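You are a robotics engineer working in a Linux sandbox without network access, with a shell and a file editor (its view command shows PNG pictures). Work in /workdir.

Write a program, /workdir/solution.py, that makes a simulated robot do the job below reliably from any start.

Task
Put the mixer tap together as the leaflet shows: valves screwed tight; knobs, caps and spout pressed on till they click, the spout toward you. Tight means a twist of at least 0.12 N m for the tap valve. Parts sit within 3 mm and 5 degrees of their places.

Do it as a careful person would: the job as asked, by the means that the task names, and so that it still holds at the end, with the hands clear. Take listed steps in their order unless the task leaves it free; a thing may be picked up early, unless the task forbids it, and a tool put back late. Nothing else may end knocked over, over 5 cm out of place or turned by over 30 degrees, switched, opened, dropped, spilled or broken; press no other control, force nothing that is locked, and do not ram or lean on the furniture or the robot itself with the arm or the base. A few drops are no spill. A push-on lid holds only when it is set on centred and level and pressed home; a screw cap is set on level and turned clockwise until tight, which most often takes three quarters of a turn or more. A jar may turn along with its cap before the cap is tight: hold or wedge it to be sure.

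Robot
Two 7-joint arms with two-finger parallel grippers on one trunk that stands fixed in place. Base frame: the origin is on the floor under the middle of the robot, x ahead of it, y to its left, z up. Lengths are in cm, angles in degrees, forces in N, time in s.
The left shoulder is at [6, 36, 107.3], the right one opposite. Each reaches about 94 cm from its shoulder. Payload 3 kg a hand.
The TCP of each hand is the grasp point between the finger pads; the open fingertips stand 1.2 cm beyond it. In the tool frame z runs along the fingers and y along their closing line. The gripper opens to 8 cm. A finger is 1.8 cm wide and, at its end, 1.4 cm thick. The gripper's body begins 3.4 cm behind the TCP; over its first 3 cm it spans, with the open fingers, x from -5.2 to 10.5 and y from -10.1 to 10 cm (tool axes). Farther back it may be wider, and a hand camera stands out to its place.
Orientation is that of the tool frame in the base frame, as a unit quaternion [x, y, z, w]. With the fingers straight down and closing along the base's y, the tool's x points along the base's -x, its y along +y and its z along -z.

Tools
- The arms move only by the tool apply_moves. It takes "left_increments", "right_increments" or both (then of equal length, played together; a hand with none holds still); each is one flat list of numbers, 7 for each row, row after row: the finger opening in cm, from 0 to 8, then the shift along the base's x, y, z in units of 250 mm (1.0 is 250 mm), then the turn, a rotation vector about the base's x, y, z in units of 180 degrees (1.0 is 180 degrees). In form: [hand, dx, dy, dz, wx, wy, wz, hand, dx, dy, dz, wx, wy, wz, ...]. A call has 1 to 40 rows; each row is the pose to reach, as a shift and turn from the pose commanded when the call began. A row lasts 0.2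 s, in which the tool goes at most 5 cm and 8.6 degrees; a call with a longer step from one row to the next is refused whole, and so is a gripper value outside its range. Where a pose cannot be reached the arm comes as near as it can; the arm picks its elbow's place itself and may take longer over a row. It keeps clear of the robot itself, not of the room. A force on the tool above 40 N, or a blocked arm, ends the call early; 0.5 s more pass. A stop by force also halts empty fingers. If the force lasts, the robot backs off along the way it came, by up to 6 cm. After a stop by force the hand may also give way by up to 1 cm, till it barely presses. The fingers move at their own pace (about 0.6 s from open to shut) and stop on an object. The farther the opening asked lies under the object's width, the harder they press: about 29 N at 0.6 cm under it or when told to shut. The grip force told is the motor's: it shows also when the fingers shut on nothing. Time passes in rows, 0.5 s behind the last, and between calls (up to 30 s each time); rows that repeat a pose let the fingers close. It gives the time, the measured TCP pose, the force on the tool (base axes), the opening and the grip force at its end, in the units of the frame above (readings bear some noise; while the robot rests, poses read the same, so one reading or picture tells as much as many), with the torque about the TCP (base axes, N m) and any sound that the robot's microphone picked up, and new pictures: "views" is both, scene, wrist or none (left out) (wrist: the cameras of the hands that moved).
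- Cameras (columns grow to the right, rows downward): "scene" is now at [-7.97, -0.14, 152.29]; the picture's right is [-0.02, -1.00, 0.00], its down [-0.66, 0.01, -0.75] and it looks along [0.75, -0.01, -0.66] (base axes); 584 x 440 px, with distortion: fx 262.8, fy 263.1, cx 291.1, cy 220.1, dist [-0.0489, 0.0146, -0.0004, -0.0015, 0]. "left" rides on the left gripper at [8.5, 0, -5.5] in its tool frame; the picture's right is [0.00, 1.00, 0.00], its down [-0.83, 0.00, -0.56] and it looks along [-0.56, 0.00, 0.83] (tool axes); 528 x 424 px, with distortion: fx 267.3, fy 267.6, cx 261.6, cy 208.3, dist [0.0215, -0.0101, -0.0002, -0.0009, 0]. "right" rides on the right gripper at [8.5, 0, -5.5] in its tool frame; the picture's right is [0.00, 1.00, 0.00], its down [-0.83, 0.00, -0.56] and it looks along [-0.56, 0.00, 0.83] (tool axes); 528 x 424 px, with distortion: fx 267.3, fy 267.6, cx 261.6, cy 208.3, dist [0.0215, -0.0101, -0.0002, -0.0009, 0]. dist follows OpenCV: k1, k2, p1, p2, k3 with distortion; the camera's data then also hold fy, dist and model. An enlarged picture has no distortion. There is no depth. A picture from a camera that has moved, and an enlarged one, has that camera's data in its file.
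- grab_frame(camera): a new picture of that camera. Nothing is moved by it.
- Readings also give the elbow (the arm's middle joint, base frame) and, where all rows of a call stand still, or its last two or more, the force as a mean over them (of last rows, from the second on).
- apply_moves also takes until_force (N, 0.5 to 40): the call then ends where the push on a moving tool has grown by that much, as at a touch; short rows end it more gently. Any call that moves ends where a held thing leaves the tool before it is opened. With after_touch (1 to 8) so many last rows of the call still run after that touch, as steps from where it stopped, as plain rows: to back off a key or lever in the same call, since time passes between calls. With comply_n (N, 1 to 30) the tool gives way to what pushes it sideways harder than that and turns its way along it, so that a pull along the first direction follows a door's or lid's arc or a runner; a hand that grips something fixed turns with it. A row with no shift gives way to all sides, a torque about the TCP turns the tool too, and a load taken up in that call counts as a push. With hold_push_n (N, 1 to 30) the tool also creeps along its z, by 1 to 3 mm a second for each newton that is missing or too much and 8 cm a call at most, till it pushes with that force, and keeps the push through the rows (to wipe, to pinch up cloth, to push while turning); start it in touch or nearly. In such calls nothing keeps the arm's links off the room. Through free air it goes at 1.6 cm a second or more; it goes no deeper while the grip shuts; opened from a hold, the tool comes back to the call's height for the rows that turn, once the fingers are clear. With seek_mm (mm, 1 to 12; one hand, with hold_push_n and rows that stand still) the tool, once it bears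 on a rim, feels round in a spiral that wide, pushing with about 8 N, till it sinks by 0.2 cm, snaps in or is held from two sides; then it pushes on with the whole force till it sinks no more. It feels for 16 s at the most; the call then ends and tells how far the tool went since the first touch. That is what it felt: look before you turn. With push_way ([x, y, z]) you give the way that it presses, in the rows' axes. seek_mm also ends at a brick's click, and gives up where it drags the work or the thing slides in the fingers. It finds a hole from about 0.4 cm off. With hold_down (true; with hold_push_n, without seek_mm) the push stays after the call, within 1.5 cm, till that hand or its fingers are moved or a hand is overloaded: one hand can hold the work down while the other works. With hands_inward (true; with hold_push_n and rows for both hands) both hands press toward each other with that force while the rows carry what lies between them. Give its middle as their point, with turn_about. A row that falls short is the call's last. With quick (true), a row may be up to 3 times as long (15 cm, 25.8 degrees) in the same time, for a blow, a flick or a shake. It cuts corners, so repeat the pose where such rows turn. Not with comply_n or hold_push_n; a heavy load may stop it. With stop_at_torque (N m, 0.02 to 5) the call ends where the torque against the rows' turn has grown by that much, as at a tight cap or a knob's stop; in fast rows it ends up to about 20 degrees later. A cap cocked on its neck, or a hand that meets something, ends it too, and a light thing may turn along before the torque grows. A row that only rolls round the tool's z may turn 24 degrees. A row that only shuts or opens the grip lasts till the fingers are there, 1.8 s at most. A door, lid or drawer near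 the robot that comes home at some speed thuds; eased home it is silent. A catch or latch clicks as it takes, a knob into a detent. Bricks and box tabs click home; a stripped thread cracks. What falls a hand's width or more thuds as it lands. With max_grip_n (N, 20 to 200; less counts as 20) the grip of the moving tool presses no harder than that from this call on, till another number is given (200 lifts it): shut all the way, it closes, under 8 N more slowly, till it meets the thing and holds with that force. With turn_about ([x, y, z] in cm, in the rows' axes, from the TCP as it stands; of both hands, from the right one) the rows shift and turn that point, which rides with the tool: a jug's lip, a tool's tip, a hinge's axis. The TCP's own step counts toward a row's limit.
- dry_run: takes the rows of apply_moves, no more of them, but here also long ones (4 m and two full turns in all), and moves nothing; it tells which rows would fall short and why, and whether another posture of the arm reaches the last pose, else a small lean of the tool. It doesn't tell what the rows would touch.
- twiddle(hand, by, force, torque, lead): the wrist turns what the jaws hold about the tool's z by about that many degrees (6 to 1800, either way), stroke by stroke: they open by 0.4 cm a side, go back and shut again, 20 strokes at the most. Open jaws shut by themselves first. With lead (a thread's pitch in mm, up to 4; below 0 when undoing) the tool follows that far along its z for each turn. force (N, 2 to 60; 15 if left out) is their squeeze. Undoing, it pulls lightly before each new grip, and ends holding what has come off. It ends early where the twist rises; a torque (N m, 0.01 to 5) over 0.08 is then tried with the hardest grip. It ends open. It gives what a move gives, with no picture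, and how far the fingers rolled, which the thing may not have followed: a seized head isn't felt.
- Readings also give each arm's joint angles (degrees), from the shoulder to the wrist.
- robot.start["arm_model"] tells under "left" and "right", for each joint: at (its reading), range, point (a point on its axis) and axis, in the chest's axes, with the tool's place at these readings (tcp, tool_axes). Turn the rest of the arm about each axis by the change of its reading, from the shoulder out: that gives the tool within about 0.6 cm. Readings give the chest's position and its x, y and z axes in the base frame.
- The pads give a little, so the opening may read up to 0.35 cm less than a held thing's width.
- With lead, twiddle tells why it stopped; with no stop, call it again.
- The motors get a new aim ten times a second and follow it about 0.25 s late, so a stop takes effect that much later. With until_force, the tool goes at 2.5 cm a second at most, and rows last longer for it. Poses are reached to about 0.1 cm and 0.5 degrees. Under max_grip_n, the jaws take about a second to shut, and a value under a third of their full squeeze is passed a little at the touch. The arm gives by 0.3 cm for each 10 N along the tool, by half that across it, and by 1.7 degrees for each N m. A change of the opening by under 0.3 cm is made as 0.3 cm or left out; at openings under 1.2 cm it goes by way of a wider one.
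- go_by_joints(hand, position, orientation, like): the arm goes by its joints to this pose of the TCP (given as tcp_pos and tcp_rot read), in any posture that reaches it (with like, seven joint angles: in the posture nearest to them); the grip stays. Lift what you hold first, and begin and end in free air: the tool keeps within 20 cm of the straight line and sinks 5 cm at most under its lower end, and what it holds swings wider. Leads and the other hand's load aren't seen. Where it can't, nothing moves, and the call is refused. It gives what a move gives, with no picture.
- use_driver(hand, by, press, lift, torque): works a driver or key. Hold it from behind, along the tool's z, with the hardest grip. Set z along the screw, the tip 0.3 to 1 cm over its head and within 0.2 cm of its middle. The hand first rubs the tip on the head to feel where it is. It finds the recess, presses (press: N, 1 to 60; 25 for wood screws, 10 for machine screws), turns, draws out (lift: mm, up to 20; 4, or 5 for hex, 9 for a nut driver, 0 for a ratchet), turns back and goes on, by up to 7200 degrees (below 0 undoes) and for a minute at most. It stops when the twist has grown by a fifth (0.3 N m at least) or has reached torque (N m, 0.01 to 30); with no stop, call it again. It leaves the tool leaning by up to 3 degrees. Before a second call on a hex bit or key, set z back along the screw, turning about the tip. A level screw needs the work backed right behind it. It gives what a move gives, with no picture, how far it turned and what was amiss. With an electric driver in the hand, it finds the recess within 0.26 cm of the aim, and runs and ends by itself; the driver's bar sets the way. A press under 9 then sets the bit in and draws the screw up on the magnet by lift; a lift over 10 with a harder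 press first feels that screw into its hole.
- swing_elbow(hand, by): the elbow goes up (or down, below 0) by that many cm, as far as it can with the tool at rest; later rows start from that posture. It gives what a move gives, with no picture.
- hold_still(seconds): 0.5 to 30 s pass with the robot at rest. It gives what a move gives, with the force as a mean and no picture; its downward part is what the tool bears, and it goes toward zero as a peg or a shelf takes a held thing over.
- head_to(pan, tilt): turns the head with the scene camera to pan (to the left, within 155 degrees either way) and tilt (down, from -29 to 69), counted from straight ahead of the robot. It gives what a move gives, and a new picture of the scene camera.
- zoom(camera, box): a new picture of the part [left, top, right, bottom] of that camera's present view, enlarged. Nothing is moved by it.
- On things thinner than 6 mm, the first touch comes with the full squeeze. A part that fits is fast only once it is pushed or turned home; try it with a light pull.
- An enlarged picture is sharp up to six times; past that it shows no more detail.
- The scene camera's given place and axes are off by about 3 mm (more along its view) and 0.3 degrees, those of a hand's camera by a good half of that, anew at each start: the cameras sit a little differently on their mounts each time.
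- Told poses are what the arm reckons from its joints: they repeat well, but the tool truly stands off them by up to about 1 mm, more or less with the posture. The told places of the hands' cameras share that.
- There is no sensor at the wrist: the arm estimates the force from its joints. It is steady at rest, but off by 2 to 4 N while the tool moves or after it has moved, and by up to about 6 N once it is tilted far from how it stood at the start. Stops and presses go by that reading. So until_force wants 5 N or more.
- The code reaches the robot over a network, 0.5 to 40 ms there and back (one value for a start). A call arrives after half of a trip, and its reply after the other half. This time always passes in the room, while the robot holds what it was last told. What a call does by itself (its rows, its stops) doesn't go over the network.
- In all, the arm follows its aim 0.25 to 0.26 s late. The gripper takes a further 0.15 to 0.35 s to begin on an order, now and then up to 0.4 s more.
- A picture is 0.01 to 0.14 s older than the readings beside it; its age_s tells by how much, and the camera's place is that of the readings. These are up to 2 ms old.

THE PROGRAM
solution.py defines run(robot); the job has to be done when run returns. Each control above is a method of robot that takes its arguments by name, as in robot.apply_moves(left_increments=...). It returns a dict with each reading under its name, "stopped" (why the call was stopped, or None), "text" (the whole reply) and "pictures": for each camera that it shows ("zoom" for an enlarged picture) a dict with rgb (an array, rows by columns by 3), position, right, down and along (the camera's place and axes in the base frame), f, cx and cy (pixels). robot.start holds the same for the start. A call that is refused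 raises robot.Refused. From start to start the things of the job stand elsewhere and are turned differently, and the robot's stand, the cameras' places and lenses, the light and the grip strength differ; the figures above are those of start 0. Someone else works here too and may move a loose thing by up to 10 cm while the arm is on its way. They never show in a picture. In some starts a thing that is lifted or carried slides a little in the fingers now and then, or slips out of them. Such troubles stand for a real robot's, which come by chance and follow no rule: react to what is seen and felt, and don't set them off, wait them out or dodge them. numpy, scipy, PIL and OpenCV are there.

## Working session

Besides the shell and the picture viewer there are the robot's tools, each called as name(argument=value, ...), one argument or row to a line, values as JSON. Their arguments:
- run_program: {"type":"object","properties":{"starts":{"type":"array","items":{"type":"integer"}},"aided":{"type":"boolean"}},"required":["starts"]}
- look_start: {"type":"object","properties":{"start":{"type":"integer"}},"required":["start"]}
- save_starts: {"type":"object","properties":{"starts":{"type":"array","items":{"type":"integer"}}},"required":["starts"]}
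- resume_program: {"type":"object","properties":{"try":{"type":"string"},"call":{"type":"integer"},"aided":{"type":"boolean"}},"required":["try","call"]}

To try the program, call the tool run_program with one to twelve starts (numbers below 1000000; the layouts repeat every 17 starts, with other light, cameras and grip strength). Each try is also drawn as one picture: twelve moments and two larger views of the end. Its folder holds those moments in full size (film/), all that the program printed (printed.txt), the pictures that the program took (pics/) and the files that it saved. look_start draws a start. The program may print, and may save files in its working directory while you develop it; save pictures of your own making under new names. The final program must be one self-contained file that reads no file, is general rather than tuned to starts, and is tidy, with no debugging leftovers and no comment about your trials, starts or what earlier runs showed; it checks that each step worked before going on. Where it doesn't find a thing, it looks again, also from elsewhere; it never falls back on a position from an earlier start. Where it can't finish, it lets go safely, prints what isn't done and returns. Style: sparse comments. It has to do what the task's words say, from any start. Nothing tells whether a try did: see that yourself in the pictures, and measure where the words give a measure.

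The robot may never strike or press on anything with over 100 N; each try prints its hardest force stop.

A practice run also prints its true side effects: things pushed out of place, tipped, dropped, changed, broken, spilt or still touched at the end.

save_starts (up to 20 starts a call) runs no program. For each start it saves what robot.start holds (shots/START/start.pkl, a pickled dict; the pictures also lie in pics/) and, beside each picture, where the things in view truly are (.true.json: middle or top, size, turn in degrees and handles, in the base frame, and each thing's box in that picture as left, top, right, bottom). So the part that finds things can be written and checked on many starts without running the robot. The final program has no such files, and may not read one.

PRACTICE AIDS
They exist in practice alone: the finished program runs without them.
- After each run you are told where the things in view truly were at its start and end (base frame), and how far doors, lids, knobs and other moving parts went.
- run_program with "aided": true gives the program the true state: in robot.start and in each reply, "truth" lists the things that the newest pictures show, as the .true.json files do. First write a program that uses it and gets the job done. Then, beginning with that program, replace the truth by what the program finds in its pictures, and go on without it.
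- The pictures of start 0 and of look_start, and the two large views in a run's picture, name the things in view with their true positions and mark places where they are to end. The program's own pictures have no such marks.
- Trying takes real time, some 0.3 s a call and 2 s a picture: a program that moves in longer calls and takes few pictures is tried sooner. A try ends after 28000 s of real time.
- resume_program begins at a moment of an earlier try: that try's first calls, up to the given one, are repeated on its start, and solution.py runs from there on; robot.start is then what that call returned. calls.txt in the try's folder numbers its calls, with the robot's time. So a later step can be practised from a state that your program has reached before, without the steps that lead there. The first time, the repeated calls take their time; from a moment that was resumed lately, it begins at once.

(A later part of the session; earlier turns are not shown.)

run_program(
  starts=[124,126,127,128,129,131],
)

```text
start 124: the program ran to its end; ended at 1274 s after 499 calls; force stops 1, the hardest at 40 N; side effects: none; picture: runs/060_start124/film.png
truly, at the start (base frame, cm): valve seal middle [72.2, -17.1, 76.4], turned 165.0 degrees; valve seal middle [77.0, -18.4, 76.4], turned 165.0 degrees; spout ring middle [81.8, -19.6, 76.4], turned 165.0 degrees; spout collar middle [66.0, 12.5, 74.6], turned 93.0 degrees; flow insert middle [88.0, 26.0, 74.8], turned 102.0 degrees; washer jumper middle [61.9, -7.9, 75.4], turned -129.0 degrees; valve shroud middle [85.7, 33.6, 76.1], turned 57.0 degrees; washer jumper middle [64.2, -22.4, 75.4], turned 102.0 degrees; valve shroud middle [62.9, -14.2, 76.1], turned -141.0 degrees; tap valve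 middle [64.7, 33.4, 75.1], turned 57.0 degrees; tap knob middle [83.1, 10.6, 75.5], turned 59.0 degrees; red index cap middle [62.8, 19.4, 74.8], turned -121.0 degrees; tap valve middle [65.7, -2.1, 75.1], turned 102.0 degrees; tap knob middle [58.9, 45.6, 75.5], turned 153.0 degrees; blue index cap middle [61.1, 3.0, 74.8], turned 96.0 degrees; swan-neck spout middle [90.8, -22.0, 83.1], turned 75.0 degrees
truly, at the end (base frame, cm): valve seal middle [76.0, -2.6, 81.6], turned 136.0 degrees; valve seal middle [76.0, 12.6, 81.6], turned 168.0 degrees; spout ring middle [76.0, 5.0, 84.0], turned -164.0 degrees; spout collar middle [76.0, 5.0, 80.2], turned 93.0 degrees; flow insert middle [76.0, 5.0, 80.6], turned 87.0 degrees; washer jumper middle [76.0, 12.5, 81.6], turned -99.0 degrees; valve shroud middle [76.0, -2.6, 81.7], turned 56.0 degrees; valve shroud middle [76.1, 12.6, 81.7], turned -157.0 degrees; tap valve middle [76.0, -2.6, 83.3], turned 106.0 degrees; tap knob middle [76.0, 12.6, 85.5], turned 105.0 degrees; red index cap middle [76.0, 12.6, 87.3], turned -135.0 degrees; tap valve middle [76.0, 12.6, 83.3], turned -58.0 degrees; tap knob middle [76.0, -2.6, 85.5], turned 167.0 degrees; blue index cap middle [76.0, -2.6, 87.4], turned 81.0 degrees; swan-neck spout middle [71.7, 4.9, 90.0], turned -89.0 degrees; igniter button cap middle [61.0, 65.6, 75.6], turned 180.0 degrees
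The tap is assembled.

start 126: the program ran to its end; ended at 1029 s after 315 calls; force stops 0; side effects: mixer valve red on the floor; picture: runs/060_start126/film.png
truly, at the start (base frame, cm): valve seal middle [65.8, -21.3, 76.4], turned 166.0 degrees; valve seal middle [70.6, -22.4, 76.4], turned 166.0 degrees; spout ring middle [75.5, -23.6, 76.4], turned 166.0 degrees; spout collar middle [68.2, -11.0, 74.6], turned 11.0 degrees; flow insert middle [68.0, 33.9, 74.8], turned 31.0 degrees; washer jumper middle [61.6, 33.2, 75.4], turned -77.0 degrees; valve shroud middle [81.8, 19.4, 76.1], turned 1.0 degrees; washer jumper middle [84.4, -1.3, 75.4], turned -11.0 degrees; valve shroud middle [57.9, -28.2, 76.1], turned 169.0 degrees; tap valve middle [60.8, 44.5, 75.1], turned -41.0 degrees; tap knob middle [75.2, 29.6, 75.5], turned 140.0 degrees; red index cap middle [66.8, 8.0, 74.8], turned 108.0 degrees; tap valve middle [78.3, -11.6, 75.1], turned 77.0 degrees; tap knob middle [64.4, 0.8, 75.5], turned 59.0 degrees; blue index cap middle [87.2, -8.9, 74.8], turned 11.0 degrees; swan-neck spout middle [84.5, -25.8, 83.1], turned 76.0 degrees
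truly, at the end (base frame, cm): spout collar middle [68.2, -11.0, 74.6], turned 11.0 degrees; flow insert middle [68.0, 33.9, 74.8], turned 31.0 degrees; washer jumper middle [61.6, 33.2, 75.4], turned -77.0 degrees; valve shroud middle [81.8, 19.4, 76.1], turned 1.0 degrees; valve shroud middle [57.9, -28.2, 76.1], turned 169.0 degrees; tap valve middle [30.6, 18.2, 1.1], turned -105.0 degrees; tap knob middle [75.2, 29.6, 75.5], turned 140.0 degrees; red index cap middle [66.8, 8.0, 74.8], turned 108.0 degrees; tap valve middle [78.3, -11.6, 75.1], turned 77.0 degrees; tap knob middle [64.4, 0.8, 75.5], turned 59.0 degrees; blue index cap middle [87.2, -8.9, 74.8], turned 11.0 degrees; swan-neck spout middle [84.5, -25.8, 83.1], turned 76.0 degrees; igniter button cap middle [61.0, 65.6, 75.6], turned 180.0 degrees; hob knob middle [61.2, 55.2, 75.2], turned -110.0 degrees; battery middle [61.0, 74.2, 76.5], turned -180.0 degrees
Trying again: the tap valve slipped out of the hand.
Trying again: the tap valve can't be found.
Trying again: the tap valve can't be found.
Stopped: the tap valve can't be found.
Not fitted: flow insert, spout collar, washer jumper, washer jumper, valve seal, valve seal, spout ring, tap valve, tap valve, valve shroud, valve shroud, tap knob, tap knob, red index cap, blue index cap, swan-neck spout.

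start 127: the program ran to its end; ended at 1061 s after 442 calls; force stops 0; side effects: none; picture: runs/060_start127/film.png
truly, at the start (base frame, cm): valve seal middle [61.1, -34.2, 76.4], turned 179.0 degrees; valve seal middle [66.1, -34.3, 76.4], turned 179.0 degrees; spout ring middle [71.1, -34.3, 76.4], turned 179.0 degrees; spout collar middle [58.3, -11.6, 74.6], turned 160.0 degrees; flow insert middle [74.6, 21.2, 74.8], turned -151.0 degrees; washer jumper middle [81.6, 13.5, 75.4], turned -175.0 degrees; valve shroud middle [88.2, 8.6, 76.1], turned 31.0 degrees; washer jumper middle [68.5, -11.8, 75.4], turned 102.0 degrees; valve shroud middle [65.9, -4.9, 76.1], turned -112.0 degrees; tap valve middle [67.3, 24.8, 75.1], turned 115.0 degrees; tap knob middle [89.0, 23.5, 75.5], turned 6.0 degrees; red index cap middle [58.6, 28.6, 74.8], turned -81.0 degrees; tap valve middle [61.0, -24.9, 75.1], turned -54.0 degrees; tap knob middle [72.2, 15.4, 75.5], turned -106.0 degrees; blue index cap middle [89.3, -10.0, 74.8], turned -38.0 degrees; swan-neck spout middle [80.4, -34.5, 83.1], turned 89.0 degrees
truly, at the end (base frame, cm): spout ring middle [76.0, -5.0, 84.0], turned 170.0 degrees; spout collar middle [76.0, -5.0, 80.2], turned 160.0 degrees; flow insert middle [76.0, -5.1, 80.6], turned 179.0 degrees; washer jumper middle [75.9, 2.6, 81.6], turned 170.0 degrees; valve shroud middle [76.0, -12.6, 81.7], turned 45.0 degrees; washer jumper middle [76.0, -12.6, 81.6], turned 103.0 degrees; valve shroud middle [76.0, 2.6, 81.7], turned -141.0 degrees; tap valve middle [76.0, -12.6, 83.3], turned 90.0 degrees; tap knob middle [76.0, -12.6, 85.5], turned -72.0 degrees; red index cap middle [76.0, 2.6, 87.3], turned -97.0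 degrees; tap knob middle [76.0, 2.6, 85.5], turned -106.0 degrees; blue index cap middle [76.0, -12.6, 87.3], turned -12.0 degrees; swan-neck spout middle [71.7, -5.0, 90.0], turned -90.0 degrees; battery middle [61.0, 64.2, 76.5], turned 180.0 degrees; igniter button cap middle [61.0, 55.6, 75.6], turned 180.0 degrees; hob knob middle [61.2, 45.2, 75.2], turned -110.0 degrees
The tap is assembled.

start 128: the program ran to its end; ended at 1389 s after 552 calls; force stops 0; side effects: none; picture: runs/060_start128/film.png
truly, at the start (base frame, cm): valve seal middle [71.8, -36.2, 76.4], turned 177.0 degrees; valve seal middle [76.8, -36.4, 76.4], turned 177.0 degrees; spout ring middle [81.8, -36.7, 76.4], turned 177.0 degrees; spout collar middle [60.1, -20.3, 74.6], turned 59.0 degrees; flow insert middle [63.4, -13.4, 74.8], turned -61.0 degrees; washer jumper middle [59.2, 4.9, 75.4], turned 29.0 degrees; valve shroud middle [75.4, 15.8, 76.1], turned -143.0 degrees; washer jumper middle [61.0, -35.9, 75.4], turned 126.0 degrees; valve shroud middle [83.8, -21.3, 76.1], turned -160.0 degrees; tap valve middle [64.1, 24.0, 75.1], turned -35.0 degrees; tap knob middle [86.3, -4.2, 75.5], turned 67.0 degrees; red index cap middle [60.1, 16.2, 74.8], turned -169.0 degrees; tap valve middle [69.1, 1.0, 75.3], turned 32.0 degrees; tap knob middle [67.4, 16.9, 75.5], turned 72.0 degrees; blue index cap middle [64.6, -7.1, 74.8], turned 86.0 degrees; swan-neck spout middle [91.1, -37.1, 83.1], turned 87.0 degrees
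truly, at the end (base frame, cm): spout ring middle [76.0, -5.1, 84.0], turned 169.0 degrees; spout collar middle [76.0, -5.0, 80.2], turned 59.0 degrees; flow insert middle [76.0, -5.0, 80.6], turned -61.0 degrees; washer jumper middle [76.0, 2.6, 81.6], turned 29.0 degrees; valve shroud middle [76.0, 2.5, 81.7], turned -158.0 degrees; valve shroud middle [76.0, -12.6, 81.7], turned -115.0 degrees; tap valve middle [76.0, -12.6, 83.3], turned 104.0 degrees; tap knob middle [76.0, -12.6, 85.5], turned 89.0 degrees; red index cap middle [76.0, 2.6, 87.3], turned -168.0 degrees; tap valve middle [76.0, 2.6, 83.3], turned -180.0 degrees; tap knob middle [76.0, 2.6, 85.5], turned 28.0 degrees; blue index cap middle [76.0, -12.7, 87.4], turned 71.0 degrees; swan-neck spout middle [71.7, -5.0, 90.0], turned -90.0 degrees; battery middle [61.0, 64.2, 76.5], turned 180.0 degrees; igniter button cap middle [61.0, 55.6, 75.6], turned 180.0 degrees; hob knob middle [61.2, 45.2, 75.2], turned -110.0 degrees
Trying again: the valve seal slipped out of the hand.
Trying again: the valve seal slipped out of the hand.
Trying again: the rack came up with the spout.
The tap is assembled.

start 129: the program ran to its end; ended at 1203 s after 467 calls; force stops 0; side effects: none; picture: runs/060_start129/film.png
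truly, at the start (base frame, cm): valve seal middle [46.3, -1.9, 76.4], turned 138.0 degrees; valve seal middle [50.0, -5.3, 76.4], turned 138.0 degrees; spout ring middle [53.7, -8.7, 76.4], turned 138.0 degrees; spout collar middle [76.5, 14.6, 74.6], turned 13.0 degrees; flow insert middle [55.8, 26.5, 74.8], turned 175.0 degrees; washer jumper middle [67.3, 36.2, 75.4], turned -167.0 degrees; valve shroud middle [71.2, 47.9, 76.1], turned -10.0 degrees; washer jumper middle [65.6, 6.5, 75.4], turned 166.0 degrees; valve shroud middle [52.1, 6.7, 76.1], turned 95.0 degrees; tap valve middle [83.5, 28.8, 75.1], turned 119.0 degrees; tap knob middle [92.2, 34.3, 75.5], turned -56.0 degrees; red index cap middle [58.6, 32.3, 74.8], turned -79.0 degrees; tap valve middle [62.4, 0.9, 75.1], turned 79.0 degrees; tap knob middle [81.8, 41.0, 75.5], turned 131.0 degrees; blue index cap middle [31.1, 6.5, 74.8], turned 55.0 degrees; swan-neck spout middle [60.6, -14.9, 83.1], turned 48.0 degrees
truly, at the end (base frame, cm): valve seal middle [59.0, 15.1, 81.6], turned 180.0 degrees; valve seal middle [69.7, 25.8, 81.6], turned 180.0 degrees; spout ring middle [64.3, 20.5, 84.0], turned -179.0 degrees; spout collar middle [64.4, 20.4, 80.2], turned 13.0 degrees; flow insert middle [64.3, 20.5, 80.6], turned 175.0 degrees; washer jumper middle [69.8, 25.9, 81.6], turned 178.0 degrees; valve shroud middle [69.8, 25.9, 81.7], turned -25.0 degrees; washer jumper middle [59.0, 15.1, 81.6], turned -179.0 degrees; valve shroud middle [59.0, 15.2, 81.7], turned 73.0 degrees; tap valve middle [59.0, 15.1, 83.3], turned -178.0 degrees; tap knob middle [69.7, 25.9, 85.5], turned 20.0 degrees; red index cap middle [69.7, 25.9, 87.3], turned -74.0 degrees; tap valve middle [69.7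, 25.9, 83.3], turned -105.0 degrees; tap knob middle [59.0, 15.1, 85.5], turned 117.0 degrees; blue index cap middle [59.0, 15.1, 87.3], turned 9.0 degrees; swan-neck spout middle [61.3, 23.5, 90.0], turned -134.0 degrees
Trying again: the valve shroud is no longer where it was.
The tap is assembled.

start 131: the program ran to its end; ended at 1250 s after 493 calls; force stops 0; side effects: none; picture: runs/060_start131/film.png
truly, at the start (base frame, cm): valve seal middle [68.9, -17.1, 76.4], turned -170.0 degrees; valve seal middle [73.8, -16.3, 76.4], turned -170.0 degrees; spout ring middle [78.8, -15.4, 76.4], turned -170.0 degrees; spout collar middle [65.4, 32.1, 74.6], turned -110.0 degrees; flow insert middle [88.7, 7.0, 74.8], turned -94.0 degrees; washer jumper middle [69.7, 43.5, 75.4], turned 65.0 degrees; valve shroud middle [59.7, 20.8, 76.1], turned -26.0 degrees; washer jumper middle [62.2, -7.3, 75.4], turned 80.0 degrees; valve shroud middle [82.0, -2.6, 76.1], turned 132.0 degrees; tap valve middle [84.5, 45.7, 75.1], turned 159.0 degrees; tap knob middle [84.6, 30.1, 75.5], turned 123.0 degrees; red index cap middle [68.4, 19.3, 74.8], turned -49.0 degrees; tap valve middle [63.1, 9.1, 75.1], turned -84.0 degrees; tap knob middle [75.1, 37.4, 75.5], turned -105.0 degrees; blue index cap middle [64.6, -0.2, 74.8], turned 69.0 degrees; swan-neck spout middle [87.9, -13.9, 83.1], turned 100.0 degrees
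truly, at the end (base frame, cm): valve seal middle [76.0, 22.5, 81.6], turned -136.0 degrees; valve seal middle [76.0, 7.4, 81.6], turned -150.0 degrees; spout ring middle [76.0, 15.0, 84.0], turned -134.0 degrees; spout collar middle [76.0, 14.9, 80.2], turned -140.0 degrees; flow insert middle [76.0, 15.0, 80.6], turned -109.0 degrees; washer jumper middle [75.9, 7.3, 81.6], turned 5.0 degrees; valve shroud middle [76.1, 22.5, 81.7], turned -11.0 degrees; washer jumper middle [76.1, 22.6, 81.6], turned 110.0 degrees; valve shroud middle [76.1, 7.4, 81.7], turned -154.0 degrees; tap valve middle [76.0, 22.6, 83.3], turned -150.0 degrees; tap knob middle [76.0, 7.4, 85.5], turned 63.0 degrees; red index cap middle [76.0, 22.6, 87.3], turned -43.0 degrees; tap valve middle [76.0, 7.4, 83.3], turned -136.0 degrees; tap knob middle [76.0, 22.6, 85.5], turned -121.0 degrees; blue index cap middle [76.0, 7.4, 87.3], turned 83.0 degrees; swan-neck spout middle [71.7, 15.0, 90.0], turned -91.0 degrees
Trying again: the spout collar is no longer where it was.
The tap is assembled.
```

```bash
cd /workdir && cat runs/060_start126/calls.txt | cut -c1-220 | sed -n 1,140p | grep -v zoom; ls runs/060_start126 runs/060_start126/pics | head -80
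```

```text
1 1.4 s apply_moves
2 2.5 s apply_moves
5 4.8 s apply_moves
6 6.0 s apply_moves
8 8.6 s apply_moves
9 9.7 s apply_moves
12 11.8 s apply_moves
13 12.9 s apply_moves
15 15.7 s apply_moves
16 18.4 s go_by_joints
17 20.8 s apply_moves
18 23.1 s apply_moves
19 25.0 s go_by_joints
20 26.7 s apply_moves
21 27.8 s head_to
28 43.4 s go_by_joints
29 45.4 s apply_moves
31 51.1 s apply_moves
33 53.8 s apply_moves
34 56.6 s go_by_joints
35 58.2 s apply_moves
36 62.2 s go_by_joints
37 64.5 s apply_moves
39 70.5 s apply_moves
40 71.6 s apply_moves
42 105.4 s apply_moves
43 106.5 s apply_moves
44 107.9 s apply_moves
45 110.4 s apply_moves
46 112.0 s apply_moves
47 112.9 s apply_moves
48 116.0 s apply_moves
49 119.8 s go_by_joints
50 121.4 s apply_moves
51 124.5 s apply_moves
52 127.9 s go_by_joints
53 130.3 s apply_moves
54 131.4 s apply_moves
55 132.8 s apply_moves
56 135.3 s apply_moves
57 136.9 s apply_moves
58 137.8 s apply_moves
59 143.8 s apply_moves
61 170.4 s apply_moves
62 172.4 s apply_moves
64 174.5 s apply_moves
65 177.3 s apply_moves
66 179.2 s apply_moves
67 180.4 s apply_moves
68 181.5 s apply_moves
69 201.0 s apply_moves
70 202.5 s apply_moves
71 203.9 s apply_moves
72 206.9 s apply_moves
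73 209.2 s go_by_joints
74 211.8 s apply_moves
76 215.6 s apply_moves
78 218.7 s apply_moves
79 221.3 s go_by_joints
80 222.9 s apply_moves
81 223.9 s head_to
88 236.6 s go_by_joints
89 238.8 s apply_moves
91 241.6 s apply_moves
92 245.3 s go_by_joints
93 246.9 s apply_moves
94 250.9 s go_by_joints
95 253.4 s apply_moves
97 258.9 s apply_moves
99 290.7 s apply_moves
100 292.4 s go_by_joints
101 295.0 s apply_moves
103 306.9 s apply_moves
104 308.5 s apply_moves
106 311.1 s apply_moves
107 313.0 s go_by_joints
108 315.2 s apply_moves
110 320.8 s apply_moves
112 348.2 s apply_moves
113 350.2 s go_by_joints
114 352.4 s apply_moves
116 357.6 s apply_moves
118 367.1 s apply_moves
120 375.9 s apply_moves
122 378.4 s apply_moves
123 380.1 s go_by_joints
124 382.0 s apply_moves
126 385.1 s apply_moves
127 388.8 s go_by_joints
128 390.4 s apply_moves
129 394.6 s go_by_joints
130 396.8 s apply_moves
132 422.0 s apply_moves
133 425.2 s go_by_joints
134 426.8 s apply_moves
135 430.7 s go_by_joints
136 433.1 s apply_moves
138 436.4 s apply_moves
139 439.9 s go_by_joints
140 441.5 s apply_moves
runs/060_start126:
calls.txt
film
film.png
pics
printed.txt
solution.py

runs/060_start126/pics:
000_left.json
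000_left.png
000_right.json
000_right.png
000_scene.json
000_scene.png
003_zoom.json
003_zoom.png
004_zoom.json
004_zoom.png
008_zoom.json
008_zoom.png
011_zoom.json
011_zoom.png
012_zoom.json
012_zoom.png
016_zoom.json
016_zoom.png
025_scene.json
025_scene.png
026_zoom.json
026_zoom.png
027_zoom.json
027_zoom.png
028_zoom.json
028_zoom.png
029_zoom.json
029_zoom.png
030_zoom.json
030_zoom.png
032_zoom.json
032_zoom.png
036_zoom.json
036_zoom.png
039_zoom.json
039_zoom.png
047_zoom.json
047_zoom.png
051_zoom.json
051_zoom.png
076_zoom.json
076_zoom.png
080_zoom.json
080_zoom.png
095_zoom.json
095_zoom.png
097_zoom.json
097_zoom.png
101_scene.json
101_scene.png
102_zoom.json
102_zoom.png
103_zoom.json
103_zoom.png
104_zoom.json
104_zoom.png
105_zoom.json
105_zoom.png
106_zoom.json
106_zoom.png
107_zoom.json
107_zoom.png
111_zoom.json
111_zoom.png
118_zoom.json
118_zoom.png
120_zoom.json
120_zoom.png
125_zoom.json
125_zoom.png
129_zoom.json
```

```bash
cd /workdir && cat src/80_job.py src/85_fitter.py src/90_job.py
```

```text
# ---------------------------------------------------------------- handling parts

class Handler(Scout):
    """Picks parts up, sets them down and passes them from hand to hand."""

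    def __init__(self, robot):
        super().__init__(robot)
        self.clue = None
        self.failed_meetings = []

    def holder(self):
        return next((hand for hand in self.hands if hand.load), None)

    def lose(self, thing, why):
        """Marks a thing as missing, to be looked for near where it was."""
        for hand in self.hands:
            if hand.load is thing:
                hand.load, thing.pose = None, hand.pose @ thing.held
                hand.jaws(hand.opening + 1.2)
        self.clue = thing.middle
        thing.pose = thing.held = thing.step = None
        raise Trouble(f"the {thing.kind.name} {why}")

    def check_load(self, hand):
        if hand.load and (hand.dropped or hand.opening < hand.least_opening):
            self.lose(hand.load, "slipped out of the hand")

    def go(self, hand, goal):
        try:
            super().go(hand, goal)
        finally:
            self.check_load(hand)

    def sight(self, hand, thing):
        """Measures where a loose thing lies, from just above it."""
        kind, bench = thing.kind, self.bench
        view = hand.look(thing.middle, kind.size + 1.2)
        view.screens += bench.screens(thing.middle, thing)
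        support, pose = settle([view], kind.shape, thing.pose, 1.1)
        if kind is SPOUT and upright(pose):
            poses = [about(pose, pose.p, turn(Z, a)) for a in range(-20, 21, 4)]
            support, pose = best_fit(refine([view], kind.shape, p, [0.3, 0.3, 0.05, 3, 3, 5]) for p in poses)
        note("sight", kind.name, support, pose.p, pose.p - thing.pose.p, pose.axis, tru(hand, kind, pose), pics=drawn([view], kind.shape, pose))
        if support < (0.27 if upright(pose) else 0.2):
            for other in [t for t in bench.things if t is not thing and bench.on_rack(t) and bench.on_rack(thing)]:
                other.pose = None
            self.lose(thing, "is no longer where it was")
        if bench.on_rack(thing):
            bench.shift_rack((pose.p - thing.pose.p) * [1, 1, 0])
        thing.pose, thing.sighted = resting(kind, pose), True

    def sight_neighbours(self, hand, thing):
        bench = self.bench
        near = [t for t in bench.standing(thing) if t.loose and not t.sighted and not bench.on_rack(t)
                and norm(t.middle - thing.middle) < 11]
        view = hand.look(thing.middle, 13) if near else None
        for other in near:
            view.screens = [(hand.pose, Gripper(hand.opening))] + bench.screens(other.middle, other)
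            if shown_share(view, other.kind.shape, other.pose) > 0.8:
                support, pose = settle([view], other.kind.shape, other.pose, 0.7, (4, 3, 2))
                note("neighbour", other.kind.name, support, pose.p - other.pose.p, tru(hand, other.kind, pose), pics=drawn([view], other.kind.shape, pose))
                if support > 0.35:
                    other.pose, other.sighted = resting(other.kind, pose), True

    def room_for(self, hand, thing, tool):
        pos, rot = tool.p[None], tool.r[None]
        if hand.arm.overreach(pos, rot)[0] > 0.3:
            return -1.0
        return self.bench.relief(thing).room(pos, rot, FINE_SKIN + hand.grip / 2 * FINE_SPREAD)[0]

    def pick(self, thing, way):
        """Picks the thing up, unless a close look calls for a new plan."""
        hand, kind, grip, planned, known = way.hand, thing.kind, way.grip, thing.pose, thing.sighted
        self.park(self.other(hand))
        hand.grip = min(grip.wide, 8.0)
        expected = self.room_for(hand, thing, way.tool)
        self.go(hand, way.tool + HOVER * Z)
        self.sight(hand, thing)
        if expected < 1.5:
            self.sight_neighbours(hand, thing)
        tool = thing.pose @ planned.inverse() @ way.tool
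        room = self.room_for(hand, thing, tool)
        if room < (min(0.1, expected - 0.05) if known else min(0.5, expected)):
            note("replan", room, expected)
            return
        if kind.shape is O_RING and not any(lies_on(kind, thing.pose, t) for t in self.bench.standing()):
            tool += (0.1 if self.bench.over_ridge(thing, tool) else -0.07) * Z
        hand.mind_forearm(tool, self.bench.relief(thing))
        hand.line(tool + 4 * Z, hold=0)
        hand.land(tool + -0.1 * min(thing.misses, 2) * Z)
        note("down", hand.pose.p - tool.p, room, hand.reading("wrist_force"), self.bench.over_ridge(thing, tool))
        if not hand.at(tool, 0.35):
            thing.blocked.append(tool)
            raise Trouble(f"the hand didn't get down to the {kind.name}")
        hand.shut(grip.width)
        note("grip", hand.opening, grip.width, hand.reading("grip_force"))
        least, most = (1.19, 3.1) if kind.soft else (grip.width - 0.55, grip.width + 0.5)
        if grip.rough:
            least, most = 1.6 if kind is SPOUT else 0.4, 5.4
        if not max(least, 0.25) < hand.opening < most:
            thing.misses += 1
            hand.jaws(grip.wide)
            raise Trouble(f"the jaws didn't close on the {kind.name}")
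        held = hand.pose.inverse() @ thing.pose
        thing.rough = grip.rough
        hand.take_on(thing, held if grip.rough else centred(kind, held))
        if kind is SPOUT and upright(thing.pose):
            self.draw_spout(hand, thing.pose)
        else:
            hand.line(hand.pose + 3 * Z, step=1.5)
        self.check_load(hand)

    def draw_spout(self, hand, pose):
        """The spout jams in its socket and lifts the rack, unless it is tipped back and rocked."""
        start, centre, thing = hand.pose, pose.apply(1.05 * Z), hand.load
        tipped = about(start, centre, turn(pose.r[:, 1], -2) @ swing(pose.axis, Z))
        hand.line(tipped)
        hand.play([about(tipped, centre, turn(pose.r[:, 0], 2 * np.sin(i * np.pi / 4))) + i / 12 * Z
                   for i in (*range(33), 32)])
        self.check_load(hand)
        if pose.p[2] < self.bench.table + 2:
            lifted = hand.pose @ thing.held
            view = hand.look(lifted.apply(2 * Z), 5)
            view.screens.append((lifted, SPOUT.shape))
            along, stays = (search([view], SPOUT_SOCKET, [p], grid(0.3, 0.3, 0.2, step=0.1), 0.05)[0]
                            for p in (lifted, Pose(pose.p)))
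            note("rack", along, stays, pics=[(view,)])
            if along > max(stays, 0.12):
                hand.descend(tipped, 10, 0.3)
                hand.line(start)
                self.let_go(hand)
                raise Trouble("the rack came up with the spout")
        hand.line(hand.pose + 2 * Z, step=1)

    def study(self, hand):
        """Measures how a rigid part sits in the hand, if its body shows, and gives the part's pose."""
        self.check_load(hand)
        thing = hand.load
        kind, shape, pose = thing.kind, thing.kind.shape, hand.pose @ thing.held
        if kind.soft:
            return pose
        if kind is SPOUT and abs(thing.held.r[1, 1]) > 0.95:
            view = hand.look(pose.apply(3.5 * Z), 5)
        else:
            view = hand.look(pose.apply(kind.middle), kind.size + 0.8)
        if np.sum(outline(view, shape, pose, 0.3)[0][:, 2] < shape.top) < 10:
            return pose
        axes = hand.pose.r

        def fitted(rough, slack):
            return best_fit(refine([view], shape, rough, slack, axes, r) for r in ((4, 3, 2), (12, 8, 6, 4, 3, 2)))

        poses = [about(pose, pose.p, turn(pose.axis, a)) for a in (range(0, 60, 10) if kind is VALVE else (0,))]
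        _, near = search([view], shape, poses, grid(0.15, 0, 0, step=0.03) @ axes.T, 0.03)
        support, near = fitted(near, [0.1, 0.05, 0.02, 1, 1, 3])
        pad = hand.pose.apply(PAD)
        poses = [about(near, pad, turn(axes[:, 1], a)) for a in range(-24, 25, 4)]
        _, far = search([view], shape, poses, grid(0.8, 0, 0.8, step=0.05) @ axes.T, 0.04)
        better, far = fitted(far, [0.3, 0.05, 0.3, 1, 5, 3])
        i = hand.pose.inverse()
        note("held", kind.name, hand.opening, thing.held.p, support, (i @ near).p, (i @ near).axis, better, (i @ far).p, (i @ far).axis, tru(hand, kind, near), "x", axes[:, 0], pics=drawn([view], shape, near) + drawn([view], shape, far))
        if better > max(0.4, (1.1 if norm(far.p - near.p) > 0.25 else 1.4) * support):
            note("slid", far.p - pose.p)
            pose = far
        elif support > 0.15:
            pose = near
        thing.held = hand.pose.inverse() @ pose
        return pose

    def let_go(self, hand):
        thing = hand.load
        for opening in (2.2, 2.8, 3.7) if thing.kind.soft else (hand.opening + 0.4, hand.opening + 1.2):
            hand.jaws(opening)
        thing.pose, thing.held, thing.sighted, hand.load = hand.pose @ thing.held, None, False, None

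    def set_down(self, way):
        hand, thing = way.hand, way.hand.load
        planned = way.tool @ thing.held
        self.go(hand, way.tool + 3 * Z)
        pose = hand.pose @ thing.held if thing.rough else self.study(hand)
        tool = about(hand.pose, pose.p, swing(pose.axis, planned.axis)) + (planned.p - pose.p)
        hand.descend(tool + 0.08 * Z, 8, 0.7)
        self.check_load(hand)
        self.let_go(hand)
        thing.pose = planned + (self.bench.table - planned.apply(thing.kind.skin)[:, 2].min()) * Z * upright(planned)
        hand.line(hand.pose + 4 * Z)
        if thing.kind is SPOUT and abs(planned.r[2, 1]) < 0.98:
            self.clue, thing.pose = thing.middle, None

    def hand_over(self, planner, way):
        taker, giver = way.hand, self.other(way.hand)
        thing, kind = giver.load, giver.load.kind
        meeting = next((m for m in planner.meetings(giver, way)
                        if all(norm(m.p - f.p) > 9 or norm(m.r - f.r) > 0.6 for f in self.failed_meetings)), None)
        if meeting is None:
            self.failed_meetings.clear()
            raise Trouble("the hands can't meet")
        note("meet", meeting.p, meeting.axis, meeting.r[:, 0])
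        self.failed_meetings.append(meeting)
        self.go(giver, meeting)
        self.study(giver)
        pose = giver.pose @ centred(kind, thing.held)
        taker.grip = min(way.grip.wide, 8.0)
        tool = pose @ way.grip.pose
        self.go(taker, tool + -12 * tool.axis)
        try:
            pose = self.take(taker, giver, way.grip, pose)
        except Trouble:
            taker.jaws(way.grip.wide)
            taker.line(tool + -12 * tool.axis)
            raise
        self.failed_meetings.pop()
        taker.take_on(thing, centred(kind, taker.pose.inverse() @ pose))
        giver.load, thing.pose = None, Pose(thing.pose.p)
        giver.jaws(giver.opening + 1.6)
        giver.line(giver.pose + -9 * giver.pose.axis)
        self.park(giver)

    def take(self, taker, giver, grip, pose):
        """Closes one hand on the part that the other offers; gives the part's pose."""
        kind, tool = giver.load.kind, pose @ grip.pose
        taker.line(tool + -4 * tool.axis)
        self.check_load(giver)
        view = taker.look(pose.apply(kind.middle), kind.size + 1.1)
        view.screens.append((giver.pose, Gripper(giver.opening)))
        offered = giver.pose @ giver.load.held
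        _, seen = search([view], kind.shape, [offered], grid(0.4, 0.4, 0.4, step=0.05), 0.04)
        support, seen = refine([view], kind.shape, seen, [0.15, 0.15, 0.15, 1, 1, 1])
        note("offer", support, seen.p - offered.p, seen.axis - offered.axis, pics=drawn([view], kind.shape, seen))
        if support > 0.2:
            pose = seen @ offered.inverse() @ pose
        tool = pose @ grip.pose
        taker.line(tool + -2.5 * tool.axis, hold=0)
        taker.line(tool, step=1.5, until_force=10)
        if not taker.at(tool, 0.3):
            raise Trouble("the hands didn't meet")
        taker.shut(grip.width)
        note("took", taker.opening, taker.reading("wrist_force"), giver.reading("wrist_force"))
        if abs(taker.opening - grip.width + 0.1) > 0.35:
            raise Trouble(f"the other hand didn't get hold of the {kind.name}")
        return pose
# ---------------------------------------------------------------- work at the tap

class Fitter(Handler):
    """Puts parts on their posts, makes them fast and checks them."""

    def mark(self, hand, step, screens):
        """The middle of the step's post at its shoulder, as this hand's camera finds it."""
        post = self.bench.post(step.post)
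        tall = [t for t in self.bench.stack(step.post) if t.kind in (VALVE, SHROUD, KNOB)]
        shape, pose = (tall[-1].kind.shape, tall[-1].pose) if tall else (POSTS[step.post], post)
        view = hand.look(pose.apply(shape.top * Z), 2.8)
        view.screens += screens + [(t.pose, t.kind.shape) for t in self.bench.stack(step.post) if t.pose is not pose]
        _, found = search([view], shape, [pose], grid(0.3, 0.3, 0, step=0.03), 0.03)
        support, found = refine([view], shape, found, [1, 1, 0.03, 0, 0, 0])
        note("mark", support, found.p - pose.p, pics=drawn([view], shape, found))
        return np.array([*(found if support > 0.25 else pose).p[:2], post.p[2]])

    def lower(self, hand, step, tool, facing):
        """Brings the held part down on its post, and gives the post's middle."""
        thing = hand.load
        planned = tool @ thing.held
        self.go(hand, tool + (self.bench.post(step.post).p[2] + step.clear + 2.2 - planned.p[2]) * Z)
        for aside in (0, 0, 0.12, -0.12):
            pose = self.study(hand)
            if angle(pose.axis, Z) > 12:
                raise Trouble(f"the {thing.kind.name} has turned in the hand")
            foot = self.mark(hand, step, [(pose, thing.kind.shape)])
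            rot = facing @ thing.held.r.T if thing.kind is SPOUT else swing(pose.axis, Z) @ hand.pose.r
            level = Pose(foot - rot @ thing.held.p + aside * unit(np.cross(rot[:, 1], Z)), rot)
            depth = self.bench.release_height(step, Grip(thing.kind, thing.held.inverse()))
            hand.mind_forearm(level + depth * Z, self.bench.relief())
            hand.line(level + (step.clear + 0.6) * Z, step=2)
            for jammed in (False, False, True):
                if jammed and not thing.kind.soft:
                    hand.seek()
                else:
                    reply = hand.descend(level + depth * Z, 8, 0.4)
                self.check_load(hand)
                note("in", brief(reply), hand.pose.p - level.p, depth, hand.reading("wrist_force"), tru(hand, thing.kind, hand.pose @ thing.held))
                if hand.pose.p[2] - level.p[2] < max(depth + 0.2, step.high + 0.4 * thing.kind.soft):
                    return foot
            hand.line(level + (step.clear + 2.2) * Z, step=2)
        raise Trouble(f"the {thing.kind.name} doesn't go on")

    def fit(self, step, way):
        hand, thing, kind = way.hand, way.hand.load, step.kind
        hand.clicked = False
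        foot = self.lower(hand, step, way.tool, self.bench.goal(step, 0).r)
< truncated lines 290-314 >
...  break
        if kind is VALVE and fast:
            self.unscrew(hand, thing, foot)
        if not (kind in (KNOB, SPOUT, *CAPS) and fast):
            thing.step = None
            raise Trouble(f"the {kind.name} doesn't sit right")

    def look_on_post(self, thing, step):
        """A part that slipped over its post may have landed on it."""
        foot = self.bench.post(step.post).p
        hand = self.lookout(foot + step.home * Z, 24)
        if not (hand and self.inspect(hand, thing, step, foot)):
            thing.pose = None
        elif thing.kind not in (VALVE, KNOB, SPOUT, *CAPS):
            self.secure(hand, thing, step, foot)

    def holds_fast(self, hand):
        """Tries the held part with a light pull."""
        start = hand.pose
        hand.line(start + 0.9 * Z, step=0.2, until_force=8)
        fast = hand.reading("wrist_force")[2] < -5 and hand.pose.p[2] < start.p[2] + 0.8
        note("pull", fast, hand.pose.p - start.p, hand.reading("wrist_force"))
        return fast

    def inspect(self, hand, thing, step, foot):
        """Measures a part on its post; tells whether it shows there."""
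        kind = thing.kind
        pose = Pose(foot + step.home * Z, self.bench.goal(step, 0).r)
        view = hand.look(pose.apply(kind.middle), max(kind.size + 0.6, 3.6))
        knobs = [t for t in self.bench.stack(step.post) if t is not thing and t.kind is KNOB]
        view.screens += [(t.pose, t.kind.shape) for t in knobs]
        if step.home < 1 and kind is not SHROUD:
            view.screens.append((Pose(foot), POSTS[step.post]))
        if kind is INSERT:
            _, high = search([view], kind.shape, [pose + 4 * Z], grid(0.1, 0.1, 1.0, step=0.05), 0.03)
            top = high.apply(circle(0.6) + kind.shape.top * Z)
            stuck = view.painted("green", top) > 0.9 and high.p[2] > foot[2] - 0.6
            thing.pose = high if stuck else pose
            note("green", view.painted("green", foot + LIP * Z + circle(0.5)), stuck, tru(hand, kind, thing.pose), pics=[(view,)])
            return stuck or view.painted("green", foot + LIP * Z + circle(0.5)) > 0.2
        if kind is SPOUT:
            support, thing.pose = fit_standing_spout([view], pose.p, 0.1)
            note("after", kind.name, support, 0.0, thing.pose.p - foot, thing.pose.r[:, 0], tru(hand, kind, thing.pose), pics=drawn([view], kind.shape, thing.pose))
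            return support > 0.32
        if kind.shape is O_RING:
            poses = [pose] + [Pose(pose.p + off * heading(a) + 0.1 * Z, turn(heading(a + 90), 28 * off))
                              for off in (0.25, 0.5, 0.75) for a in range(0, 360, 20)]
            shifts, slack = grid(0.18, 0.18, 0.09, step=0.045), [0.3, 0.3, 0.1, 4, 4, 0]
        else:
            poses = [pose @ Pose(0 * Z, turn(Z, a)) for a in (range(0, 60, 10) if kind is VALVE else (0,))]
            shifts, slack = grid(0.09, 0.09, 0.6, step=0.045) + 0.3 * Z, [0.05, 0.05, 0.5, 4, 4, 10]
        fits = [search([view], kind.shape, poses, shifts, 0.03)]
        if kind is JUMPER:
            cocked = [about(pose, pose.p + 0.3 * Z, turn(axis, tilt)) for tilt in (9, 14, 19) for axis in circle(1, 18)]
            fits.append(search([view], kind.shape, cocked, shifts, 0.03, -0.06))
        support, thing.pose = refine([view], kind.shape, best_fit(fits)[1], slack)
        tint = view.painted(kind.colour, thing.pose.apply(kind.patch(thing.pose)))
        note("after", kind.name, support, tint, thing.pose.p - foot, thing.pose.axis, tru(hand, kind, thing.pose), pics=drawn([view], kind.shape, thing.pose))
        return support > 0.22 and (kind.colour in ("grey", "white", "brass") or tint > 0.3)

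    def inspect_from_above(self, hand, thing, step, foot):
        return self.lookout(foot + step.home * Z, 24, [hand]) and self.inspect(hand, thing, step, foot)

    def seated(self, thing, step, foot):
        miss = thing.pose.p - foot - step.home * Z
        return miss[2] < 0.2 and norm(miss[:2]) < 0.22 and angle(thing.pose.axis, Z) < 4

    def nudge(self, thing, step, foot):
        """Centres a ring that rides on the post's lip or hangs over its shoulder; gives the hand that did it."""
        offset = thing.pose.p - foot + 0.3 * thing.pose.axis
        way = Planner(self.bench, self.hands, step, thing).astride(foot + 0.08 * Z, offset)
        note("nudge", offset, way.cost)
        if way.cost > HOPELESS:
            raise Trouble(f"the {thing.kind.name} can't be centred")
        hand = way.hand
        self.park(self.other(hand))
        hand.grip = ASTRIDE
        self.go(hand, way.tool + 5 * Z)
        if thing.pose.apply(thing.kind.skin)[:, 2].min() < foot[2] - 0.15:
            hand.line(way.tool + -0.6 * Z, step=1, until_force=8)
            hand.ease(2 * POSTS[step.post].radius + 0.25)
        hand.line(way.tool, step=1, until_force=8)
        hand.ease(3.0)
        hand.jaws(4.3)
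        return hand

    def push_home(self, hand, top):
        """Presses on the top of a part with the shut fingertips; tells whether it clicked."""
        rot = hand.pose.r
        tips = TIPS @ rot.T
        edge = tips.mean(0) if np.ptp(tips[:, 2]) < 0.1 else 0.3 * tips.mean(0) + 0.7 * tips[tips[:, 2].argmin()]
        touch = Pose(top - [*edge[:2], tips[:, 2].min()], rot)
        hand.line(Pose([*hand.pose.p[:2], touch.p[2] + 1.2], rot), step=1.5)
        hand.jaws(0)
        hand.line(touch + 1.2 * Z)
        hand.descend(touch + -0.2 * Z, 8, 0.4)
        hand.press()
        hand.grip = 4.0
        return hand.clicked

    def twiddle(self, hand, foot, by, **options):
        """Takes the valve by its hexagon, with the wrist in the middle of its range, and turns it."""
        hand.jaws(3.5)
        hand.line(Pose([*foot[:2], max(hand.pose.p[2], foot[2] + 3.4)], swing(hand.pose.axis, -Z) @ hand.pose.r))
        wanted = (hand.arm.low[6] + hand.arm.high[6]) / 2 + 30 * np.sign(by)
        roll = (wanted - hand.joints[6]) * (hand.arm.forward(hand.joints[None])[3][0, 6] @ hand.pose.axis)
        hand.play([hand.pose @ Pose(0 * Z, turn(Z, a)) for a in np.linspace(0, roll, 2 + int(abs(roll) / 15))])
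        hand.descend(Pose(foot + 2.65 * Z, hand.pose.r), 8, 1)
        q0 = hand.joints
        reply = hand.call("twiddle", hand=hand.name, by=by, lead=1.5 * float(np.sign(by)), **options)
        hand.grip = min(hand.opening, 8.0)
        note("twiddle", brief(reply), hand.pose.p - foot, hand.opening, q0.round(), hand.joints.round())
        return reply["text"]

    def screw(self, hand, foot):
        """Tells whether the valve came tight."""
        return any("rose to the torque" in self.twiddle(hand, foot, 1400, force=15, torque=0.2) for _ in range(2))

    def unscrew(self, hand, thing, foot):
        self.twiddle(hand, foot, -1300, force=25)
        hand.jaws(3.5)
        hand.line(hand.pose + 7 * Z, step=2.5)
        self.inspect(hand, thing, thing.step, foot)
# ---------------------------------------------------------------- the job

class Job(Fitter):
    def held_grip(self, thing):
        if not thing.rough:
            thing.held = centred(thing.kind, thing.held)
        return Grip(thing.kind, thing.held.inverse(), rough=thing.rough)

    def advance(self, step):
        """Makes the next move toward a step; tells when the step is done."""
        bench, hand = self.bench, self.holder()
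        if hand is None:
            if bench.missing():
                self.look_again(step)
                return self.done(step)
            things = [t for t in bench.things if t.kind is step.kind and t.loose]
            things = [t for t in things if not any(lies_on(other.kind, other.pose, t) for other in things)]
            things = [t for t in things if norm((t.middle - bench.post(step.post).p)[:2]) < 2.5] or things
            plans = [(Planner(bench, self.hands, step, t).begin(), t) for t in things]
            way, thing = min(plans, key=lambda plan: plan[0].cost)
            note("plan", step.kind.name, way.cost, way.hand and (way.hand.name, way.grip.tilt, way.grip.rough), hand_time(self))
            if way.cost < 60 or not self.make_room(thing, way.cost):
                if way.hand is None:
                    self.lose(thing, "can't be got at")
                self.pick(thing, way)
            return False
        self.check_load(hand)
        self.park(self.other(hand))
        planner = Planner(bench, self.hands, step, hand.load)
        way = planner.onward(hand, self.held_grip(hand.load))
        note("onward", way.action, way.cost)
        if way.cost > 2 * HOPELESS:
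            raise Trouble(f"there is no way on with the {step.kind.name}")
        if way.action == "hand over":
            self.hand_over(planner, way)
        elif way.action == "fit":
            self.fit(step, way)
        elif step.kind is SPOUT and upright(way.tool @ hand.load.held):
            self.lower(hand, step._replace(low=-1.5), way.tool, (way.tool @ hand.load.held).r)
            self.let_go(hand)
            hand.line(hand.pose + 4 * Z)
        else:
            self.set_down(way)
        return self.done(step)

    def look_again(self, step=None):
        """Searches near where a thing was last, on the step's post, and then everywhere."""
        bench = self.bench
        self.look_near(self.clue)
        for thing in bench.missing()[:1]:
            if step and thing.kind is step.kind and norm((self.clue - bench.post(step.post).p)[:2]) < 7:
                self.look_on_post(thing, step)
        if bench.missing():
            self.look_everywhere(self.clue)
        if bench.missing():
            raise NotFound(f"the {bench.missing()[0].kind.name} can't be found")

    def done(self, step):
        return any(t.step is step for t in self.bench.things)

    def planner(self, thing):
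        return Planner(self.bench, self.hands, [s for s in STEPS if s.kind is thing.kind][-1], thing)

    def gets_shut_in(self, thing):
        """Whether the growing tap would make the thing hard to get at."""
        bench, planner = self.bench, self.planner(thing)
        before = STEPS[:STEPS.index(planner.step)]
        if thing.pose is None or bench.on_rack(thing) or len(before) < 8:
            return False
        now = cheapest(planner.takes([thing.pose])[0]).cost
        for step in before:
            planner.here.add(bench.goal(step, step.home).apply(step.kind.skin))
        later = cheapest(planner.takes([thing.pose])[0]).cost
        note("later", thing.kind.name, now, later)
        return later > 14 and (later > now + 3 or later > HOPELESS)

    def clear_the_way(self):
        for thing in sorted(self.bench.things, key=lambda t: -t.kind.shape.top):
            for _ in range(3):
                if not self.gets_shut_in(thing):
                    break
                self.persist(lambda: self.move_aside(thing))

    def make_room(self, thing, cost):
        """Moves a neighbour that makes a thing hard to get at; tells whether there was one to move."""
        bench = self.bench
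        near = [t for t in bench.standing(thing) if t.loose and not bench.on_rack(t) and t not in thing.made_room
                and norm(t.middle - thing.middle) < 11]
        for other in sorted(near, key=lambda t: norm(t.middle - thing.middle)):
            pose, other.pose = other.pose, None
            gain = min(cost, 2 * HOPELESS) - self.planner(thing).begin().cost
            other.pose = pose
            planner = self.planner(other)
            if (gain > 8 or cost > HOPELESS) and planner.begin([planner.relayed]).cost < 45:
                thing.made_room.append(other)
                self.persist(lambda: self.move_aside(other))
                return True
        return False

    def move_aside(self, thing):
        """Makes the next move toward having the thing on a free spot; tells when there is no more to do."""
        hand = self.holder()
        if hand is None and self.bench.missing():
            self.look_again()
            return True
        planner = self.planner(thing)
        if hand is None:
            way = planner.begin([planner.relayed])
            note("aside", thing.kind.name, way.cost)
            return way.hand is None or self.pick(thing, way)
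        way = planner.relayed(hand, self.held_grip(thing))
        if way.cost > 2 * HOPELESS:
            raise Trouble(f"there is no place for the {thing.kind.name}")
        self.set_down(way)
        return True

    def recover(self):
        """Lifts the hands clear after a mishap."""
        for hand in self.hands:
            try:
                self.check_load(hand)
            except Trouble as trouble:
                print(f"Trying again: {trouble}.")
            if hand.pose.p[2] < self.bench.table + 18 and not self.other(hand).load:
                hand.line(hand.pose + 5 * Z, step=2)

    def persist(self, move):
        """Repeats a move until it tells that it is done."""
        mishaps = 0
        for _ in range(40):
            try:
                if move():
                    return
            except (Trouble, self.robot.Refused) as trouble:
                mishaps += 3 if isinstance(trouble, NotFound) else 1
                note("TROUBLE", trouble)
                if mishaps > 7:
                    raise
                print(f"Trying again: {trouble}.")
                self.recover()
        raise Trouble("a step takes too many moves")

    def assemble(self):
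        for hand in self.hands:
            hand.calibrate()
            hand.grip = 8.0
        self.park(*self.hands)
        self.find_bench()
        self.clue = self.bench.tap.p
        self.clear_the_way()
        for step in STEPS:
            self.persist(lambda: self.advance(step))

    def withdraw(self):
        """Sets down what a hand still holds, the spout on its post, and takes the hands away."""
        bench, hand = self.bench, self.holder()
        if hand:
            self.recover()
        if hand and hand.load:
            pose, lowest = hand.pose @ hand.load.held, hand.pose.apply(hand.skin())[:, 2].min()
            if hand.load.kind is SPOUT and upright(pose):
                shift = bench.goal(STEPS[-1], STEPS[-1].low).p - pose.p
            else:
                spot = (bench.free_spots(hand.load, 1) or [bench.tap.apply(-12 * X)])[0]
                shift = spot - [*pose.p[:2], lowest - 0.1]
            tool = hand.pose + shift
            self.go(hand, tool + HOVER * Z)
            hand.descend(tool, 8, 0.7)
            self.let_go(hand)
            hand.line(hand.pose + HOVER * Z)
        self.park(*self.hands)


def run(robot):
    job = Job(robot)
    for stage in (job.assemble, job.withdraw):
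        try:
            stage()
        except (Trouble, robot.Refused) as trouble:
            print(f"Stopped: {trouble}.")
    left = [step.kind.name for step in STEPS if not (job.bench and job.done(step))]
    print("Not fitted: " + ", ".join(left) + "." if left else "The tap is assembled.")
```

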